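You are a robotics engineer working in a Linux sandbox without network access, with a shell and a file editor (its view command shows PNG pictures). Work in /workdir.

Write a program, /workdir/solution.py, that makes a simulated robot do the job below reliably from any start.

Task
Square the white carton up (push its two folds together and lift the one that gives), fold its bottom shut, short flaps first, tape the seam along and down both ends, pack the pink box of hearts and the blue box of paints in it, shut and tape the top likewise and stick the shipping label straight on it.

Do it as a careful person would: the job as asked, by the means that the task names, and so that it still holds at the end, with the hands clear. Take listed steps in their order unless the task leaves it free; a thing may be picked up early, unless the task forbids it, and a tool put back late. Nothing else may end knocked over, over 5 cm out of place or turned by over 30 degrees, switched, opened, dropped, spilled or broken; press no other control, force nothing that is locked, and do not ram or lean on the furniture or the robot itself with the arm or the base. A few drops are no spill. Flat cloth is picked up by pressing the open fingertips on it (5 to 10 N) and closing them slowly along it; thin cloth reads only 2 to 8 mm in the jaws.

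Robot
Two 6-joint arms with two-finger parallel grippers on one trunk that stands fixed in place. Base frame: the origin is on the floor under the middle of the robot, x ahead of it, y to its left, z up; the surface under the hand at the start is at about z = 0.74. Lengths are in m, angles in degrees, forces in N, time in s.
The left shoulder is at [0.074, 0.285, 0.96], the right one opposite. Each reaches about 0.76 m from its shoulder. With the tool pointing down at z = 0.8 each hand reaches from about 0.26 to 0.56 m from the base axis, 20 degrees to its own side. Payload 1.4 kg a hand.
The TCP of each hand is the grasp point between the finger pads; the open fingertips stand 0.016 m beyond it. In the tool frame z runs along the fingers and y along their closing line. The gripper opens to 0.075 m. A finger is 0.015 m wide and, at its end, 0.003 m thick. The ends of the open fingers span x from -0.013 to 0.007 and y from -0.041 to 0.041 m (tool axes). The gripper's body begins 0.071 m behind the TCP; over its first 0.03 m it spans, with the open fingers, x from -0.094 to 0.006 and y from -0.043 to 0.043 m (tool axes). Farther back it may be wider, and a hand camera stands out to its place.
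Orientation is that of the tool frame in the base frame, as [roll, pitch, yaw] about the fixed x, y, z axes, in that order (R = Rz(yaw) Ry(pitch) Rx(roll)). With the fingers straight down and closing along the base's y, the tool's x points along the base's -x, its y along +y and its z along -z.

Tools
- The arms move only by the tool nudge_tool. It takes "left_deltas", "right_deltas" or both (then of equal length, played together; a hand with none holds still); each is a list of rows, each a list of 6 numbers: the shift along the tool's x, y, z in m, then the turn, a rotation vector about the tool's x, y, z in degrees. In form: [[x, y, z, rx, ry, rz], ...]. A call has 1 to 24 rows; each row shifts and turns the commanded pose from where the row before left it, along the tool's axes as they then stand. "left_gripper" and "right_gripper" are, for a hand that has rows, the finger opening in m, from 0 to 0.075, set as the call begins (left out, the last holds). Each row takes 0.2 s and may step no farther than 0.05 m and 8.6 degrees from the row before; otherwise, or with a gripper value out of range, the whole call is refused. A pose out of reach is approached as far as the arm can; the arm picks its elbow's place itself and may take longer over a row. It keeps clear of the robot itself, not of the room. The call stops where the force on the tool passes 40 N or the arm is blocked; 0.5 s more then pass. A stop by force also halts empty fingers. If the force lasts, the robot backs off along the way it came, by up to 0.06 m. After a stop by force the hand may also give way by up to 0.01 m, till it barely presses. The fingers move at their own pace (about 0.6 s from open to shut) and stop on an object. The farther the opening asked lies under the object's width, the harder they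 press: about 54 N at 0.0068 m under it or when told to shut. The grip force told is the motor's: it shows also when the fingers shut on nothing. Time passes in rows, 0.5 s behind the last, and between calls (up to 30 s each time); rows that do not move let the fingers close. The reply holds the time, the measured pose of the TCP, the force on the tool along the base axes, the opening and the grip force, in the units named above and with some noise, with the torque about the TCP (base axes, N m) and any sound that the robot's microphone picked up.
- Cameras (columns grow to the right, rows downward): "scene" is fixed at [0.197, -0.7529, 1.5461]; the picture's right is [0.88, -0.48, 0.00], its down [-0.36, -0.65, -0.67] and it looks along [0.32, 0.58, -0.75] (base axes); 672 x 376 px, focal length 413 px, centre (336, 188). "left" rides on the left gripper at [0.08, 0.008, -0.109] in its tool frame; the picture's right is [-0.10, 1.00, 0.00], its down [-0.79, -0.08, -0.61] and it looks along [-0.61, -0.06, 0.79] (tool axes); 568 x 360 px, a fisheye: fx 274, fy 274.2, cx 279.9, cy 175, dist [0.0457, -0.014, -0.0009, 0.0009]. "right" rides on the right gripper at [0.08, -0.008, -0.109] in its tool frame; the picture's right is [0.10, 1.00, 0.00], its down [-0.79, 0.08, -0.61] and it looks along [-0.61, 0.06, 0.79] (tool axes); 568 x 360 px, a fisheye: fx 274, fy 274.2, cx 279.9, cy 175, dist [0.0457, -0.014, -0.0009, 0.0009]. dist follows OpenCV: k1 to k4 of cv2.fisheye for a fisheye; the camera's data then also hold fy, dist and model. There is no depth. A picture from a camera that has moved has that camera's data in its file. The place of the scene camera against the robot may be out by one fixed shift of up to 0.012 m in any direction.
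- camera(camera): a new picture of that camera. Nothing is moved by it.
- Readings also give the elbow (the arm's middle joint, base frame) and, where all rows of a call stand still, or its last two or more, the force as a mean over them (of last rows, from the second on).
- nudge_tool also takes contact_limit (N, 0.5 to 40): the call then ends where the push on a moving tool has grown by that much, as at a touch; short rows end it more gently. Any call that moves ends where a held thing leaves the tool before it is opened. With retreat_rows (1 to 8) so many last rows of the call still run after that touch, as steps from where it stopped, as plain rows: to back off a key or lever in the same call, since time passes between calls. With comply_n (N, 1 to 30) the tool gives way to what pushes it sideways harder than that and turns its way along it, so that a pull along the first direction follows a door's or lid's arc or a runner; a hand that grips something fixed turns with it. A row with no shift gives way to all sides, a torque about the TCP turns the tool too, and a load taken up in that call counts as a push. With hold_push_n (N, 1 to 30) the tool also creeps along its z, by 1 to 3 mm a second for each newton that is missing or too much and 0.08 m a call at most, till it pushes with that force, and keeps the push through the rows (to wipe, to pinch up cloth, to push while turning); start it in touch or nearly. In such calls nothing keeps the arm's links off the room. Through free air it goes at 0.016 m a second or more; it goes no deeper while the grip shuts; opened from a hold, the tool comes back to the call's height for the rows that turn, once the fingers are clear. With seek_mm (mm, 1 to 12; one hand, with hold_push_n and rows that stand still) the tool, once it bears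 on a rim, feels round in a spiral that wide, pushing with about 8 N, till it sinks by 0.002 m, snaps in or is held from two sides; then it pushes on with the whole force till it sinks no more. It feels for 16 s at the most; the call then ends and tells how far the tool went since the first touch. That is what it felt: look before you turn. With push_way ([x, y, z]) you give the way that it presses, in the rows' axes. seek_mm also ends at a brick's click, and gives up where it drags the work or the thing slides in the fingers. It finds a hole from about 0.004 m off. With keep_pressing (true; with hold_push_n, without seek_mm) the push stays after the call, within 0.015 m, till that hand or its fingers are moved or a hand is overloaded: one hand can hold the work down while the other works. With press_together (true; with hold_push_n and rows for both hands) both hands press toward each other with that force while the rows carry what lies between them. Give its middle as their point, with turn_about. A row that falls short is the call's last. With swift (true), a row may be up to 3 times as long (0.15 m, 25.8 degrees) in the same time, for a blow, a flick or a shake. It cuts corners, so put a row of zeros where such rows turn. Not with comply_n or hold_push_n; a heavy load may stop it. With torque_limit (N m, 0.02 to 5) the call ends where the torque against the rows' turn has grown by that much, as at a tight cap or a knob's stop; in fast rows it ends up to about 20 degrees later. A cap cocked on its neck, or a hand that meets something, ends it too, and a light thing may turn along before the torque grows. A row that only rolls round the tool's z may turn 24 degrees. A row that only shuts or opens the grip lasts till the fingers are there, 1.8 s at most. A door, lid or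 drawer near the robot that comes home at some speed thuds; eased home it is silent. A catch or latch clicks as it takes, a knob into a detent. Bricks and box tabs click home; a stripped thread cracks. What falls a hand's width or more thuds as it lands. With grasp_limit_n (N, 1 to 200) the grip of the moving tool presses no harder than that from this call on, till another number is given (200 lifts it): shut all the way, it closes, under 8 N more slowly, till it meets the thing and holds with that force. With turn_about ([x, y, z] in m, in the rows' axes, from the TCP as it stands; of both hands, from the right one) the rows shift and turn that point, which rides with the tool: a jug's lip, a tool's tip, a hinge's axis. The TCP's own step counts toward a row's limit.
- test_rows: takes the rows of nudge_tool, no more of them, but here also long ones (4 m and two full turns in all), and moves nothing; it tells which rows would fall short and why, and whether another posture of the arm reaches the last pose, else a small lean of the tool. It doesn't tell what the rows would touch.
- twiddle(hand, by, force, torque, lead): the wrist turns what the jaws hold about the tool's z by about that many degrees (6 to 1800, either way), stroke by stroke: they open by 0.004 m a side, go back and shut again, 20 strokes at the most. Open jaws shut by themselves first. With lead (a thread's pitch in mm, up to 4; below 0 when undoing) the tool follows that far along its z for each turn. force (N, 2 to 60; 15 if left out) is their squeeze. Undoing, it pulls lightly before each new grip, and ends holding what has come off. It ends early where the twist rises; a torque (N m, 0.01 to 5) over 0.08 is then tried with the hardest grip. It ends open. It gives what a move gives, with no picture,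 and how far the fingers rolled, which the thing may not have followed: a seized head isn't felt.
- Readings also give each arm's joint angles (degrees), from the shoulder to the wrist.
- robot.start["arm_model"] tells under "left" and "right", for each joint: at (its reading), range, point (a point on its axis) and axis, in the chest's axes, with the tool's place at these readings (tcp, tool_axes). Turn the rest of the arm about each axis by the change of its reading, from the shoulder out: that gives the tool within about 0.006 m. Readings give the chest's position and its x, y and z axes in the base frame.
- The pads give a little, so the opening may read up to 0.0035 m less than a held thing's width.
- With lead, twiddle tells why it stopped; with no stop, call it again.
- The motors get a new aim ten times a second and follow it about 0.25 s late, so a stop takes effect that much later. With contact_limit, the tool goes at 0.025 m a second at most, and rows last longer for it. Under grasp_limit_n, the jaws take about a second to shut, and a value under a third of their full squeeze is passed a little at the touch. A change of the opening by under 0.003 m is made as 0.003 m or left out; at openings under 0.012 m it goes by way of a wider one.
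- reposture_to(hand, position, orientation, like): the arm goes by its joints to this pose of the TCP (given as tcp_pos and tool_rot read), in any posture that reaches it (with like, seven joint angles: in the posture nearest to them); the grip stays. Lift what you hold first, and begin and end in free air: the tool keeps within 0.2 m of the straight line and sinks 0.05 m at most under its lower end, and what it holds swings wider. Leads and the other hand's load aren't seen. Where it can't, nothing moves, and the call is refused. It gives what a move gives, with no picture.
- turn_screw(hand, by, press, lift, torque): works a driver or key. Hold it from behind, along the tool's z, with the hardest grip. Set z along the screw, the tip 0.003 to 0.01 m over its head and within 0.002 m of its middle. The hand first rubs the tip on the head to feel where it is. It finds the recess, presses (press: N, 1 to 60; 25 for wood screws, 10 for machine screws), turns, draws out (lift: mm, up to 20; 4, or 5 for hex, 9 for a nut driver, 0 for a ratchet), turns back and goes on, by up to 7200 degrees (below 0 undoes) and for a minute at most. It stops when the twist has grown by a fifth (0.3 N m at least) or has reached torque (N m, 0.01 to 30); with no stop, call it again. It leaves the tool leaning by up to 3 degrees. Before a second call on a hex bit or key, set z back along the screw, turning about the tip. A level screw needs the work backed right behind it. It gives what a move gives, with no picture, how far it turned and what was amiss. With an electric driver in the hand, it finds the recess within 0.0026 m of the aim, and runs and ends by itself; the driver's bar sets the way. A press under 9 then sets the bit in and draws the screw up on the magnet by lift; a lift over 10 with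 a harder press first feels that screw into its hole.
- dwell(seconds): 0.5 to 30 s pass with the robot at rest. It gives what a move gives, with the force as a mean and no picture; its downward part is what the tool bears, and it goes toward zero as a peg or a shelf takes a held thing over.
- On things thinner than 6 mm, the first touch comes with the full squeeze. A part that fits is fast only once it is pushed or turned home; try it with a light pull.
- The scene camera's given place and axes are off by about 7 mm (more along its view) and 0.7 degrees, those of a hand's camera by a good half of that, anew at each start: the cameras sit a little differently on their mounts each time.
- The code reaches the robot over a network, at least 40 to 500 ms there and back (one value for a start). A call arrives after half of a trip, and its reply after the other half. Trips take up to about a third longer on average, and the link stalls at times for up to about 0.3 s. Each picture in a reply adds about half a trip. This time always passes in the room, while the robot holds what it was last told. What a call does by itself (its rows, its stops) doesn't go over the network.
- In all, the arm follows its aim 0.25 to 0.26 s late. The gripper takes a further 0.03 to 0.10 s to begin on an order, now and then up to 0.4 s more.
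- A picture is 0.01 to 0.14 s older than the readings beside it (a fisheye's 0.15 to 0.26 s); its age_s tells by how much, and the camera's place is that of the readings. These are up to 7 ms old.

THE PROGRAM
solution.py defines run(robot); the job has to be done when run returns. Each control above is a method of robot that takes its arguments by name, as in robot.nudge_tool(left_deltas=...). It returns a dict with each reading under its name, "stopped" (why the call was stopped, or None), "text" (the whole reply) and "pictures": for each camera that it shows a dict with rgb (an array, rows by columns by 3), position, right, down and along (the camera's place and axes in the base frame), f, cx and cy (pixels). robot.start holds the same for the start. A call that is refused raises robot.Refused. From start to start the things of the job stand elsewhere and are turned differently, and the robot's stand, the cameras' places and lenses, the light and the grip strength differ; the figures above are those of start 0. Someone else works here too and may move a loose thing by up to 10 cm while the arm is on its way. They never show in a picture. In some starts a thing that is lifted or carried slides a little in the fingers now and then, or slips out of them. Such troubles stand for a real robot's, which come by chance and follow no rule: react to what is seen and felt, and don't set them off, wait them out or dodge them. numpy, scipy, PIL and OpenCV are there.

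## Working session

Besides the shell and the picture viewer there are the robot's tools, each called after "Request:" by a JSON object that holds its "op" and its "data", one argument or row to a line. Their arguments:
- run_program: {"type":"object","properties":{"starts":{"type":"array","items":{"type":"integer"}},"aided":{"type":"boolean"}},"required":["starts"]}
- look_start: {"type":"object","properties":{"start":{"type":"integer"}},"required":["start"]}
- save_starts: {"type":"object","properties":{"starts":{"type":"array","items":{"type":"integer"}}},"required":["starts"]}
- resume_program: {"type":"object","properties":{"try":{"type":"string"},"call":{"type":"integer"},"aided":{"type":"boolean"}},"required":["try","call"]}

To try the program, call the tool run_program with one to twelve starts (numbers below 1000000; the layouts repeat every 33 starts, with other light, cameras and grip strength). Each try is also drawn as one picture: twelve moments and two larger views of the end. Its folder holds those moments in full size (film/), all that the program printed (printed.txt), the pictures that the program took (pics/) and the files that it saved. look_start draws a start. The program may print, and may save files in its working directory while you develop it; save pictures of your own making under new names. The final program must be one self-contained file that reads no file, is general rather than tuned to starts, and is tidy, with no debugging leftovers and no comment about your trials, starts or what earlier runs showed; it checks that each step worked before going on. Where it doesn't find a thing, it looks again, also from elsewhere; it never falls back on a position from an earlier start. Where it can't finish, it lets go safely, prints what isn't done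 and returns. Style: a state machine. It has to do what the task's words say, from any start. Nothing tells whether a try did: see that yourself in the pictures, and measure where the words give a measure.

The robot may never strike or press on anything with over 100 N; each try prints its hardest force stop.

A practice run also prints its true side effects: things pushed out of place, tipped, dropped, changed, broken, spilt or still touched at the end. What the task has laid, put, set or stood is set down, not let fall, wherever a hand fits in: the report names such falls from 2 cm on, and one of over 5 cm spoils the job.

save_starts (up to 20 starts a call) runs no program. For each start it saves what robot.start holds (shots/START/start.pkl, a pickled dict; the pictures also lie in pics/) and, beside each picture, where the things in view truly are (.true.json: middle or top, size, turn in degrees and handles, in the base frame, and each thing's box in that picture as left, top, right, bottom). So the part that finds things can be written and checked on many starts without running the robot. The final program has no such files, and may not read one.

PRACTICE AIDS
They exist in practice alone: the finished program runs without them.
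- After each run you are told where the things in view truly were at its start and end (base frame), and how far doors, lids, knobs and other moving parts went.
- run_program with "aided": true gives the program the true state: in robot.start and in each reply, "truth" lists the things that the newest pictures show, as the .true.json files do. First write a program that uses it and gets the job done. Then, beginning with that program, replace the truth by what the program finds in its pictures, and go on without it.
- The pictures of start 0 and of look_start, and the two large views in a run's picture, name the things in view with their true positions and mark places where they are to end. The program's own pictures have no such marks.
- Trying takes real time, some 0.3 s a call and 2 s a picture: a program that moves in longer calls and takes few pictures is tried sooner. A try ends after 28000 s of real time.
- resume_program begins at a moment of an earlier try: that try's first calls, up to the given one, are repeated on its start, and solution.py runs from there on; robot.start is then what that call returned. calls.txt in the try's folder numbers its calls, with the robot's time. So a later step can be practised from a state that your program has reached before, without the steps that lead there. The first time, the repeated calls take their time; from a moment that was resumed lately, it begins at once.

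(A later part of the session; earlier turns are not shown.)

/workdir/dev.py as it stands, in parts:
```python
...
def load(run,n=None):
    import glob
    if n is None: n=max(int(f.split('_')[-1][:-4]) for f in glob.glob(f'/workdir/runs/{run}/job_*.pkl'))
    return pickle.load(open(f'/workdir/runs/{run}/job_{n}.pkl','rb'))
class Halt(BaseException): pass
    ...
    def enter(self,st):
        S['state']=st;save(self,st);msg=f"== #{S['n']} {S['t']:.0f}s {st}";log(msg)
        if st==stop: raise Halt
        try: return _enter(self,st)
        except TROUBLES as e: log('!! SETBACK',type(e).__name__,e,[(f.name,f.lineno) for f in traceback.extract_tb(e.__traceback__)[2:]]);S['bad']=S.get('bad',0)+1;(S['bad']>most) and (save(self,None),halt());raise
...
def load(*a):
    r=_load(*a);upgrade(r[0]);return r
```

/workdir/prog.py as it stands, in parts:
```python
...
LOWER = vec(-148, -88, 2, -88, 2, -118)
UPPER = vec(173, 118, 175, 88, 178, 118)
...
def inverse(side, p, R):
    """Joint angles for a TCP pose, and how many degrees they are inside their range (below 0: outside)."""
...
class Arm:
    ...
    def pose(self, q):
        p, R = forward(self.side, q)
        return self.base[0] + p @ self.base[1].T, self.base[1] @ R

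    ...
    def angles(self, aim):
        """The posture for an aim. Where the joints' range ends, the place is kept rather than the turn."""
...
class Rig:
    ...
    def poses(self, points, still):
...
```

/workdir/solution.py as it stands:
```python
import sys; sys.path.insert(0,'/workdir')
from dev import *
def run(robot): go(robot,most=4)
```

View /workdir/runs/101_start55/film.png

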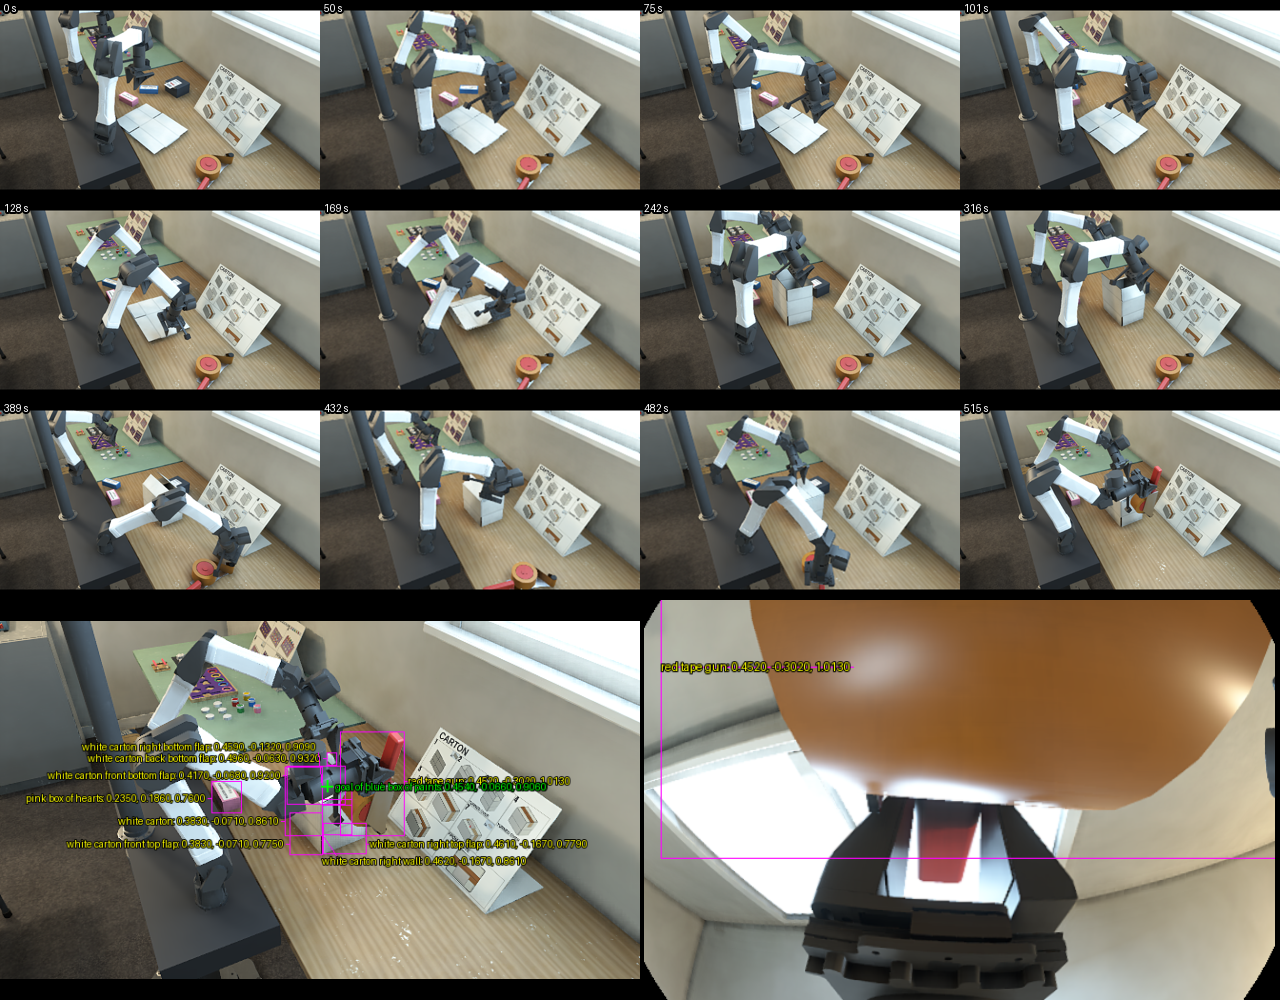

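```bash
cd /workdir && ls runs/101_start55 | grep -v job_; sed -n '216,224p' runs/101_start55/calls.txt | cut -c1-250; grep -E "^#(218|221|223|273|274|275) " runs/101_start55/log.txt | sed 's/.*>>//' | cut -c1-400; cat > x2.py <<'EOF'
from dev import *
j=load('101_start55',216)[0];r=j.rig;a=r.right
print(a.offset,a.q,j.scene.places['gun'])
def send(poses,jaws,**k):
    for n,w in poses.items():
        A=r.arms[n];q=np.array([inverse(A.side,*p)[0] for p in w]);print(n,len(w))
        if n=='right': print(np.c_[q.round(),np.array([p[0] for p in w]).round(2)][::2]);raise Halt
        A.q=A.angles(A.aim);A.p,A.R=A.pose(A.q);A.command=w[-1]
r.send=send
try: j.enter('close_carton');j.enter('take_gun')
except Halt: pass
print(LOWER,UPPER)
EOF
python3 x2.py; rm -f log.txt
```

```text
calls.txt
film
film.png
log.txt
pics
printed.txt
solution.py
views.pkl
216 371.9 s camera
217 382.1 s nudge_tool
218 388.7 s nudge_tool
219 388.8 s camera
220 396.0 s nudge_tool
221 397.2 s nudge_tool
222 397.3 s camera
223 400.7 s nudge_tool
224 402.6 s nudge_tool
#218 389s pick/hover:1705 r e[164 57 -56] 22d F[-37 -13 41] R13 g61 L189/19 Rb=87 |383 -70 861 y-86 t90
#221 397s pick/hover:1705 r e[172 25 -57] 25d F[-51 -4 51] R11 g60 L190/27 Rb=87 |383 -70 861 y-86 t90
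 ['stopped in row 6 (right hand): the force on the tool passed its limit at 40 N (the readings are from after the stop); the commanded pose is now the me']
 ['stopped in row 10 (right hand): the arm was blocked; the commanded pose is now the measured one']
 ['stopped in row 12 (right hand): the arm was blocked; the commanded pose is now the measured one']
 ['stopped in row 6 (right hand): the arm was blocked; the commanded pose is now the measured one']
[-0.479  0.64   0.056  6.029 -0.124 -3.439] [ 14.555  56.661  22.128  75.652  38.7   -78.887] [ 0.373 -0.595 27.698]
left 24
right 21
[[ 11.    52.    27.    84.    41.   -76.     0.54  -0.1    1.01]
 [  4.    45.    36.    76.    45.   -74.     0.57  -0.18   1.04]
 [ -3.    37.    45.    69.    49.   -74.     0.57  -0.25   1.06]
 [-10.    35.    54.    67.    53.   -70.     0.56  -0.32   1.02]
 [-16.    33.    63.    65.    57.   -67.     0.53  -0.38   0.98]
 [-21.    33.    69.    62.    61.   -65.     0.51  -0.43   0.95]
 [-26.    36.    74.    58.    66.   -66.     0.49  -0.48   0.91]
 [-32.    38.    80.    51.    73.   -67.     0.45  -0.54   0.87]
 [-39.    40.    85.    45.    80.   -67.     0.4   -0.59   0.83]
 [-42.    41.    88.    42.    84.   -67.     0.37  -0.61   0.81]
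 [-42.    41.    88.    42.    84.   -67.     0.37  -0.61   0.81]]
[-148.  -88.    2.  -88.    2. -118.] [173. 118. 175.  88. 178. 118.]
```

```bash
cd /workdir && wc -l src/* && cat rs build.sh
```

```text
   250 src/a_geometry.py
   463 src/b_arms.py
   216 src/c_vision.py
   180 src/d_fitting.py
   193 src/e_things.py
    92 src/f_carton.py
   237 src/g_scene.py
   310 src/h_carrying.py
   254 src/i_opening.py
   257 src/j_closing.py
   137 src/k_label.py
   296 src/z_job.py
  2885 total
#!/bin/bash
# ./rs run call [extra go() arguments]
cat > solution.py <<F
import sys; sys.path.insert(0,'/workdir')
from ${M:-dev} import *
def run(robot): go(robot,${1:+resume=('$1',$2),}$3)
F
#!/bin/bash
cd /workdir && cat src/[a-z]_*.py > prog.py && python3 -c "import prog"
```

```bash
cd /workdir && cat src/b_arms.py
```

```text
# ---------------------------------------------------------------- arms

STIFFNESS = np.radians([80, 80, 80, 10, 10, 10])  # N m a degree
FLEX = vec(0.04, 0.04, 0.04, 0.6, 0.6, 0.6)  # degrees a N m that the motors' readings miss
FRICTION = vec(0.3, 0.7, 1.0, 0.9, 0.55, 0.58)  # degrees
TRIM_LIMIT = vec(3, 4.5, 4, 14, 12, 12)
MOST_LEAD = 0.078  # a command much farther ahead of the tool counts as a blocked arm
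FORCE_STEP = 1.5  # how much a push may grow in a row
HAND_WEIGHT, HAND_CENTRE = 9.5, vec(-0.04, 0, -0.11)
ARM_GUARD = 0.01
ELBOW_ROOM = 0.035
PAPER = vec(0.96, 1, 1)  # the colour of the palest things in a balanced picture
SIGHT = vec(-0.37, 0, 0.93)  # the middle of a hand camera's free view, in the tool frame


class Slipped(Setback):
    """What a hand carried has left it, above a known point."""

    def __init__(self, name, point):
        super().__init__(f'the {name} slipped out of the hand')
        self.name, self.point = name, point


@dataclass
class Aim:
    """The tool point `at` is to be at p, with the tool turned R, pushing with `force`.

    Along the direction `soft` the place is left to what the tool touches.
    """
    p: np.ndarray
    R: np.ndarray
    at: np.ndarray = field(default_factory=TIP.copy)
    force: np.ndarray = field(default_factory=ZERO.copy)
    soft: np.ndarray = None

    @property
    def tcp(self):
        return self.p - self.R @ self.at

    def by(self, shift):
        return replace(self, p=self.p + shift)

    def back(self, distance):
        return self.by(-distance * self.R[:, 2])

    def pushing(self, force, soft=None):
        return replace(self, force=force, soft=soft)


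@dataclass
class Load:
    """What a hand carries, in the tool frame."""
    name: str
    weight: float
    centre: np.ndarray
    spheres: np.ndarray


class Arm:
    """One arm: where it truly is, and which commands bring its soft joints to an aim."""

    def __init__(self, name, start):
        self.name, self.side = name, SIDES[name]
        self.offset, self.trim, self.sense = np.zeros((3, 6))
        self.base = ZERO, np.eye(3)
        self.friction = FRICTION.copy()
        self.load = self.aim = self.way_back = None
        self.adrift = False
        self.read(start)
        self.command, self.aim = self.reading, self.here()
        picture, (p, R) = start['pictures'][name], self.reading
        self.given_mount = R.T @ (picture['position'] - p), R.T @ camera_axes(picture)
        self.mount = self.given_mount

    def read(self, reply):
        turned = Rotation.from_euler('xyz', reply[self.name + '_tool_rot'], degrees=True)
        self.reading = np.array(reply[self.name + '_tcp_pos']), turned.as_matrix()
        self.gap, self.squeeze = reply[self.name + '_finger_gap'], reply[self.name + '_gripper_force']
        self.locate()

    def locate(self):
        self.q = self.true_angles(inverse(self.side, *self.reading)[0])
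        self.p, self.R = self.pose(self.q)

    def pose(self, q):
        p, R = forward(self.side, q)
        return self.base[0] + p @ self.base[1].T, self.base[1] @ R

    def solve(self, aim):
        return inverse(self.side, (aim.tcp - self.base[0]) @ self.base[1], self.base[1].T @ aim.R)

    def true_angles(self, read):
        q = read + self.offset
        return q - FLEX * (self.hand_torque(q) + self.work_torque(q, self.aim))

    def torque(self, q, at, force):
        p, R = forward(self.side, q)
        return force @ jacobian(self.side, q, p + R @ at)[:3]

    def hand_torque(self, q):
        return self.torque(q, HAND_CENTRE, HAND_WEIGHT * Z)

    def work_torque(self, q, aim):
        carrying = self.torque(q, self.load.centre, self.load.weight * Z) if self.load else 0
        return carrying + (self.torque(q, aim.at, aim.force) if aim else 0)

    def point(self, at=TIP):
        return self.p + self.R @ at

    def faces(self, point):
        return unit((point - self.point(self.mount[0])) @ self.R) @ SIGHT > cos(48)

    def leaning(self, p, lean, bearing=0):
        """Fingers down at p, their closing line across a bearing, leant away from the shoulder for reach."""
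        return turn(np.cross(unit((p - shoulder(self.side)) * LEVEL), Z), lean) @ tool(bearing, 0)

    def eased(self, aim):
        """The aim leant away from the shoulder just as far as the arm's reach needs."""
        axis = np.cross(unit((aim.p - shoulder(self.side)) * LEVEL), Z)
        aims = [replace(aim, R=turn(axis, lean) @ aim.R) for lean in range(0, 45, 2)]
        return next((each for each in aims if self.margin(each) > 6), aims[-1])

    def here(self, at=TIP):
        return Aim(self.point(at), self.R, at)

    def posture(self, q):
        return Aim(*self.pose(q), ZERO)

    def angles(self, aim):
        """The posture for an aim. Where the joints' range ends, the place is kept rather than the turn."""
        low, high = LOWER + self.offset + vec(2, 2, 17, 2, 2, 2), UPPER + self.offset - 2
        q = self.solve(aim)[0]
        if ((low < q) & (q < high)).all():
            return q
        q, weights = np.clip(q, low, high), vec(20, 20, 20, 1, 1, 1)
        for _ in range(5):
            p, R = self.pose(q)
            missing = np.r_[aim.p - p - R @ aim.at, np.radians(R @ turn_between(R, aim.R))]
            slopes = np.vstack([weights[:, None] * jacobian(self.side, q, p + R @ aim.at), 0.1 * np.eye(6)])
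            q = q + np.degrees(lsq_linear(slopes, np.r_[weights * missing, np.zeros(6)],
                                          np.radians([low - q, high - q]), method='bvls').x)
        return q

    def margin(self, *aims):
        """How many degrees the joints stay inside their range at these aims."""
        least = []
        for aim in aims:
            q, margin = self.solve(aim)
            least.append(min(margin + 4, (q - self.offset - LOWER).min(), (UPPER + self.offset - q).min()))
        return min(least)

    def hand(self, gap=None):
        hand = hand_spheres(self.gap if gap is None else gap)
        return np.vstack([hand, self.load.spheres]) if self.load else hand

    def spheres(self, q=None, gap=None):
        return placed(arm_spheres(self.side, self.q if q is None else q, self.hand(gap)), *self.base)

    def as_read(self, q=None, gap=None):
        """The arm's spheres where the robot itself takes them to be, as it keeps the arms apart."""
        return arm_spheres(self.side, (self.q if q is None else q) - self.offset, self.hand(gap))

    def yielded(self, aim, lead=0.0):
        if aim.soft is None:
            return aim
        ahead = (self.point(aim.at) - aim.p) @ aim.soft + lead * np.sign(aim.force @ aim.soft)
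        return aim.by(aim.soft * np.clip(ahead, -0.02, 0.02))

    def between(self, a, b, share, by_joints):
        if by_joints:
            p, R = self.pose(self.angles(a) * (1 - share) + self.angles(b) * share)
            p = p + R @ b.at
        else:
            p, R = (a.tcp + a.R @ b.at) * (1 - share) + b.p * share, a.R @ turn(turn_between(a.R, b.R), share)
        return Aim(p, R, b.at, a.force * (1 - share) + b.force * share)

    def motor_angles(self, q, aim, allowance=0.0):
        """The command under which the arm bears its load and an aim's push at the true angles q."""
        work = self.work_torque(q, aim)
        lead = work / STIFFNESS + allowance
        lead *= MOST_LEAD / max(norm(forward(self.side, q + lead)[0] - forward(self.side, q)[0]), MOST_LEAD)
        q = q - self.offset + FLEX * (work + self.hand_torque(q)) + lead
        return np.clip(q, LOWER + 1 + vec(0, 0, 15, 0, 0, 0), UPPER - 1)

    def commands(self, aims):
        """Joint commands for a way, with an allowance for sag and for friction."""
        resting, self.sense = self.q, np.zeros(6)
        commands = [inverse(self.side, *self.command)[0]]
        for aim in aims:
            q = self.angles(aim)
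            if norm(turn_between(self.pose(q)[1], aim.R)) > 16:
                raise Setback(f'the {self.name} hand cannot reach {aim.p.round(2)}')
            moves = np.abs(q - resting) > 0.12
            self.sense, resting = np.where(moves, np.sign(q - resting), self.sense), np.where(moves, q, resting)
            commands.append(self.motor_angles(q, aim, self.trim + self.friction * self.sense))
        return commands


def stride(a, b, step, angle):
    """How many rows it takes from pose a to pose b."""
    return max(1, int(np.ceil(max(norm(b[0] - a[0]) / step, norm(turn_between(a[1], b[1])) / angle))))


class Rig:
    """Both arms and the cameras."""

    def __init__(self, robot):
        self.robot = robot
        self.arms = {name: Arm(name, robot.start) for name in SIDES}
        self.left, self.right = self.arms.values()
        self.scene_pose, self.gains = None, {}
        self.obstacles = {'table': Block(vec(0.7, 0, TABLE - 0.1), vec(1.2, 3, 0.2))}
        self.heard = ''
        self.random = np.random.default_rng(0)

    def other(self, arm):
        return self.left if arm is self.right else self.right

    def call(self, control, **arguments):
        try:
            reply = getattr(self.robot, control)(**arguments)
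        except self.robot.Refused as refusal:
            raise Setback(f'{control} was refused: {refusal}')
        for arm in self.arms.values():
            arm.read(reply)
        self.heard += ''.join(line for line in reply['text'].splitlines() if line.startswith('heard'))
        return reply

    def send(self, poses, jaws, **options):
        """Plays commanded poses as rows; tells why they were stopped, if they were."""
        for first in range(0, len(next(iter(poses.values()))), 24):
            arguments = {name + '_gripper': float(np.clip(gap, 0, OPEN)) for name, gap in jaws.items()}
            for name, way in poses.items():
                way = [self.arms[name].command] + way[first:first + 24]
                arguments[name + '_deltas'] = [[*map(float, R.T @ (p2 - p)), *map(float, turn_between(R, R2))]
                                               for (p, R), (p2, R2) in zip(way, way[1:])]
            reply = self.call('nudge_tool', **arguments, **options)
            for name, way in poses.items():
                self.arms[name].command = way[first:first + 24][-1]
            if reply['stopped'] or 'hand out of reach' in reply['text']:
                for arm in map(self.arms.get, SIDES if reply['stopped'] else poses):
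                    arm.command, arm.adrift = arm.reading, not reply['stopped']
                return reply['stopped'] or 'a hand fell short of its way'
        return None

    def way_points(self, legs, step, angle, by_joints):
        """Aims at even steps along the legs, equally many for each hand."""
        points = {name: [] for name in legs}
        last = {name: self.arms[name].yielded(self.arms[name].aim) for name in legs}
        for k in range(max(map(len, legs.values()))):
            goal = {name: self.arms[name].yielded(way[min(k, len(way) - 1)], 0.002) for name, way in legs.items()}
            count = max(max(stride((last[name].tcp, last[name].R), (aim.tcp, aim.R), step, angle),
                            int((norm(aim.force) - norm(last[name].force)) / FORCE_STEP)) for name, aim in goal.items())
            for name, aim in goal.items():
                points[name] += [self.arms[name].between(last[name], aim, (i + 1) / count, by_joints)
                                 for i in range(count)]
            last = goal
        return points

    def poses(self, points, still):
        commands = {name: self.arms[name].commands(aims) for name, aims in points.items()}
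        poses = {name: [] for name in points}
        for k in range(len(next(iter(points.values())))):
            count = max(stride(forward(SIDES[name], way[k]), forward(SIDES[name], way[k + 1]), 0.044, 7.8)
                        for name, way in commands.items())
            count = max(count, *(int(np.abs(way[k + 1] - way[k]).max() / 10) + 1 for way in commands.values()))
            for name, way in commands.items():
                poses[name] += zip(*forward(SIDES[name], np.linspace(way[k], way[k + 1], count + 1)[1:]))
        return {name: way + way[-1:] * still for name, way in poses.items()}

    def move(self, left=None, right=None, times=1, gain=0.7, step=0.03, angle=6, still=2, free=False,
             by_joints=False, jaws=None, retries=2):
        """Takes each hand through its aims, then trims its commands by `gain` of what is missing.

        A free move starts untrimmed. `times` repeats the last aim.
        """
        legs = {name: way if isinstance(way, list) else [way] for name, way in zip(SIDES, (left, right)) if way}
        arms = [self.arms[name] for name in legs]
        for _ in range(times):
            points = self.way_points(legs, step, angle, by_joints)
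            before = {arm.name: arm.q for arm in arms}
            for arm in arms:
                arm.trim = arm.trim * (not free)
            poses = self.poses(points, still)
            for arm in arms:
                legs[arm.name] = legs[arm.name][-1:]
                arm.aim = legs[arm.name][0]
            stopped = self.send(poses, jaws or {})
            if stopped:
                return self.after_stop(stopped, retries, gain=gain, step=step, jaws=jaws)
            for arm in arms:
                missing = arm.angles(arm.yielded(arm.aim)) - arm.q
                if not free:
                    arm.trim = np.clip(arm.trim + gain * missing, -TRIM_LIMIT, TRIM_LIMIT)
                elif still >= 3 and not arm.load:
                    lag = np.clip(missing * arm.sense, -0.6, 0.6) * (np.abs(arm.q - before[arm.name]) > 1.5)
                    arm.friction = np.clip(arm.friction + 0.25 * lag, 0.4 * FRICTION, 1.8 * FRICTION)

    def after_stop(self, reason, retries, **options):
        """A stop drops both hands' commands. Card that springs out of empty jaws, a command that has run too far
        ahead, or the jolt of a touch that was meant, is no reason to end a move."""
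        goals, harmless = {name: arm.aim for name, arm in self.arms.items()}, 'held thing' in reason
        for arm in self.arms.values():
            meant, arm.aim = arm.aim.force.any() and 'its limit' in reason, arm.here(arm.aim.at)
            if arm.load and 'held thing' in reason and f'{arm.name} hand' in reason:
                arm.load, lost = None, arm.load
                raise Slipped(lost.name, arm.point(lost.centre))
            if (meant or 'blocked' in reason) and f'{arm.name} hand' in reason:
                arm.trim, retries, harmless = 0.3 * arm.trim, retries - 1, True
        if retries > 0 and harmless:
            return self.move(**goals, **options, retries=retries - 1)
        for arm in self.arms.values():
            arm.trim = np.zeros(6)
        raise Setback(reason)

    def grip(self, limit=200, **gaps):
        stopped = self.send({name: [self.arms[name].command] for name in gaps}, gaps, grasp_limit_n=limit)
        if stopped:
            self.after_stop(stopped, 0)

    def draw_back(self):
        """Draws both hands back from whatever they may touch; empty jaws let go first."""
        for arm in self.arms.values():
            arm.aim, arm.trim = arm.here(), np.zeros(6)
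            if arm.adrift:
                self.anchor(arm)
        self.move(self.left.aim, self.right.aim, free=True, still=4,
                  jaws={name: arm.gap + 0.024 for name, arm in self.arms.items()
                        if not arm.load and (arm.gap < 0.012 or arm.squeeze > 2)})
        for arm in self.arms.values():
            if not arm.load and self.room(arm.spheres()) < 0:
                self.step_clear(arm, [arm.aim.back(back) for back in (0.03, 0.06)])
        for arm in 3 * list(self.arms.values()):
            if self.clearance(arm, arm.q) < ELBOW_ROOM:
                self.step_clear(arm, [arm.here().back(back).by(vec(*shift, up)) for back, up, *shift in
                                      product((0, 0.03), (0.01, 0.04), (-0.015, 0, 0.015), (-0.015, 0, 0.015))])

    def step_clear(self, arm, aims):
        """Takes a hand to that one of some near aims which leaves it the most room, as far as it gets."""
        aims = [aim for aim in aims if arm.margin(aim) > 2]
        if aims:
            room = self.clearance(arm, np.array([arm.angles(aim) for aim in aims]))
            with suppress(Setback):
                self.move(**{arm.name: aims[np.argmax(room)]}, free=True)
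            if arm.adrift:
                self.anchor(arm)

    def anchor(self, arm):
        """Makes the commanded pose known again after a row fell short."""
        p, R = arm.reading
        self.call('reposture_to', hand=arm.name, position=p.tolist(),
                  orientation=Rotation.from_matrix(R).as_euler('xyz', degrees=True).tolist())
        arm.command, arm.adrift, arm.aim = (p, R), False, arm.here()

    def room(self, spheres, ignore=()):
        """How far an arm's spheres, from the forearm on, are from the robot's body and from the obstacles."""
        lower = spheres[..., 6:, :]
        blocks = ROBOT_BODY + [block for name, block in self.obstacles.items() if name not in ignore]
        return np.min([(block.distance(lower[..., :3]) - lower[..., 3]).min(-1) for block in blocks], 0)

    def clearance(self, arm, q, ignore=(), other_q=None):
        apart = sphere_gap(arm.as_read(q), self.other(arm).as_read(other_q)) - ARM_GUARD
        return np.minimum(apart, self.room(arm.spheres(q), ignore))

    def route(self, arm, goal, ignore):
        """Postures that lead round the obstacles to the goal, and how far the way cuts into them."""
        def judge(vias):
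            ends = np.broadcast_to([arm.q, goal], (len(vias), 2, 6))
            corners = np.concatenate([ends[:, :1], vias, ends[:, 1:]], 1)
            way = np.linspace(corners[:, :-1], corners[:, 1:], 8, endpoint=False, axis=2).reshape(len(vias), -1, 6)
            gaps, tcp = self.clearance(arm, way, ignore), forward(arm.side, way)[0]
            wanted = np.minimum(ELBOW_ROOM, (at_ends + 0.25 * norm(tcp[:, :, None] - end_points)).min(-1) - 0.004)
            lack = np.maximum(wanted - gaps, 0).max(1)
            length = np.abs(np.diff(corners, axis=1)).max(2).sum(1) / 400 + norm(np.diff(tcp, axis=1)).sum(1) / 2
            return lack, 100 * lack + length + bool(arm.load) * tcp[..., 2].mean(1)

        at_ends = self.clearance(arm, np.array([arm.q, goal]), ignore)
        end_points = forward(arm.side, np.array([arm.q, goal]))[0]
        best, spread = np.linspace(arm.q, goal, 4)[1:3], np.full((2, 6), 22.0)
        lack = judge(best[None])[0][0]
        if lack == 0:
            return [], 0
        for _ in range(16 if arm.load else 8):
            noise = self.random.normal(size=(60, 2, 6)) + self.random.normal(size=(60, 1, 6))
            vias = np.clip(best + 0.7 * spread * noise, LOWER + vec(90, 45, 35, 10, 15, 10), UPPER - 10)
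            vias[0] = best
            lacks, costs = judge(vias)
            elite = np.argsort(costs)[:8]
            best, lack, spread = vias[elite[0]], lacks[elite[0]], 0.5 * spread + 0.5 * vias[elite].std(0)
        return [arm.posture(q) for q in best], lack

    def travel(self, left=None, right=None, jaws=None, ignore=()):
        """Takes the hands through free air, round the known things and each other."""
        goals = {name: aim for name, aim in zip(SIDES, (left, right)) if aim}
        options = dict(free=True, by_joints=True, step=0.045, angle=8, still=3)
        for name in goals:
            if self.arms[name].adrift:
                self.anchor(self.arms[name])
        ends = {name: self.arms[name].angles(aim) for name, aim in goals.items()}
        if len(goals) == 2:
            ways = [np.linspace(arm.q, ends[name], 16) for name, arm in self.arms.items()]
            gaps = np.minimum(self.clearance(self.left, ways[0], ignore, ways[1]),
                              self.clearance(self.right, ways[1], ignore, ways[0]))
            if gaps.min() >= min(ELBOW_ROOM, gaps[0], gaps[-1]) - 0.002:
                return self.move(**goals, jaws=jaws, **options)

        def blocked(name):
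            arm = self.arms[name]
            return -sphere_gap(arm.as_read(ends[name]), self.other(arm).as_read())

        for name in sorted(goals, key=blocked):
            arm = self.arms[name]
            vias, lack = self.route(arm, ends[name], ignore)
            if lack > ELBOW_ROOM:
                raise Setback(f'the {name} hand has no free way')
            self.move(**{name: vias + [goals[name]]}, jaws={name: jaws[name]} if name in (jaws or {}) else None,
                      **options)

    def vantage(self, arm, point, views, way=None):
        """A free posture from which a hand's camera sees a point: along a way, or from another side than the views."""
        q = self.random.uniform(LOWER + vec(75, 50, 30, 12, 20, 12), UPPER - vec(100, 40, 35, 12, 20, 12), (40000, 6))
        p, R = arm.pose(q)
        sight = point - p - R @ arm.mount[0]
        ray = unit(sight)
        cost = (6 * norm(np.einsum('ni,nij->nj', ray, R) - SIGHT) + 8 * np.abs(norm(sight) - 0.34)
                + 2 * (np.abs(ray[:, 2] + 0.72) if way is None else 2 * norm(ray - way)) + np.abs(q - arm.q).max(1) / 200)
        for view in views:
            cost += 0.8 * np.exp(-4 * norm(ray - unit(point - view.position)) ** 2)
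        best = np.argsort(cost)[:300]
        room = self.clearance(arm, q[best])
        return arm.posture(q[best[np.argmin(cost[best] + 100 * np.maximum(0.05 - room, 0))]])

    def look(self, camera):
        picture = self.robot.camera(camera=camera)['pictures'][camera]
        view = View(camera, picture, np.vstack([arm.spheres() for arm in self.arms.values()]))
        view.balance(self.gains.get(camera, 1))
        if camera in self.arms:
            arm = self.arms[camera]
            R = view.axes @ arm.given_mount[1].T
            view.read = inverse(arm.side, view.position - R @ arm.given_mount[0], R)[0]
        self.place(view)
        return view

    def balance(self, views):
        """Learns each camera's colour cast from the palest parts of its pictures, and takes it out."""
        for camera in {view.camera for view in views}:
            own = [view for view in views if view.camera == camera]
            gains = PAPER / np.median([view.palest() for view in own], 0)
            self.gains[camera] = self.gains.get(camera, 1) * gains
            for view in own:
                view.balance(gains)

    def place(self, view):
        """Gives a view its calibrated pose."""
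        if view.camera in self.arms:
            arm = self.arms[view.camera]
            view.q = arm.true_angles(view.read)
            p, R = arm.pose(view.q)
            view.position, view.axes = p + R @ arm.mount[0], R @ arm.mount[1]
        elif self.scene_pose:
            view.position, view.axes = self.scene_pose
```

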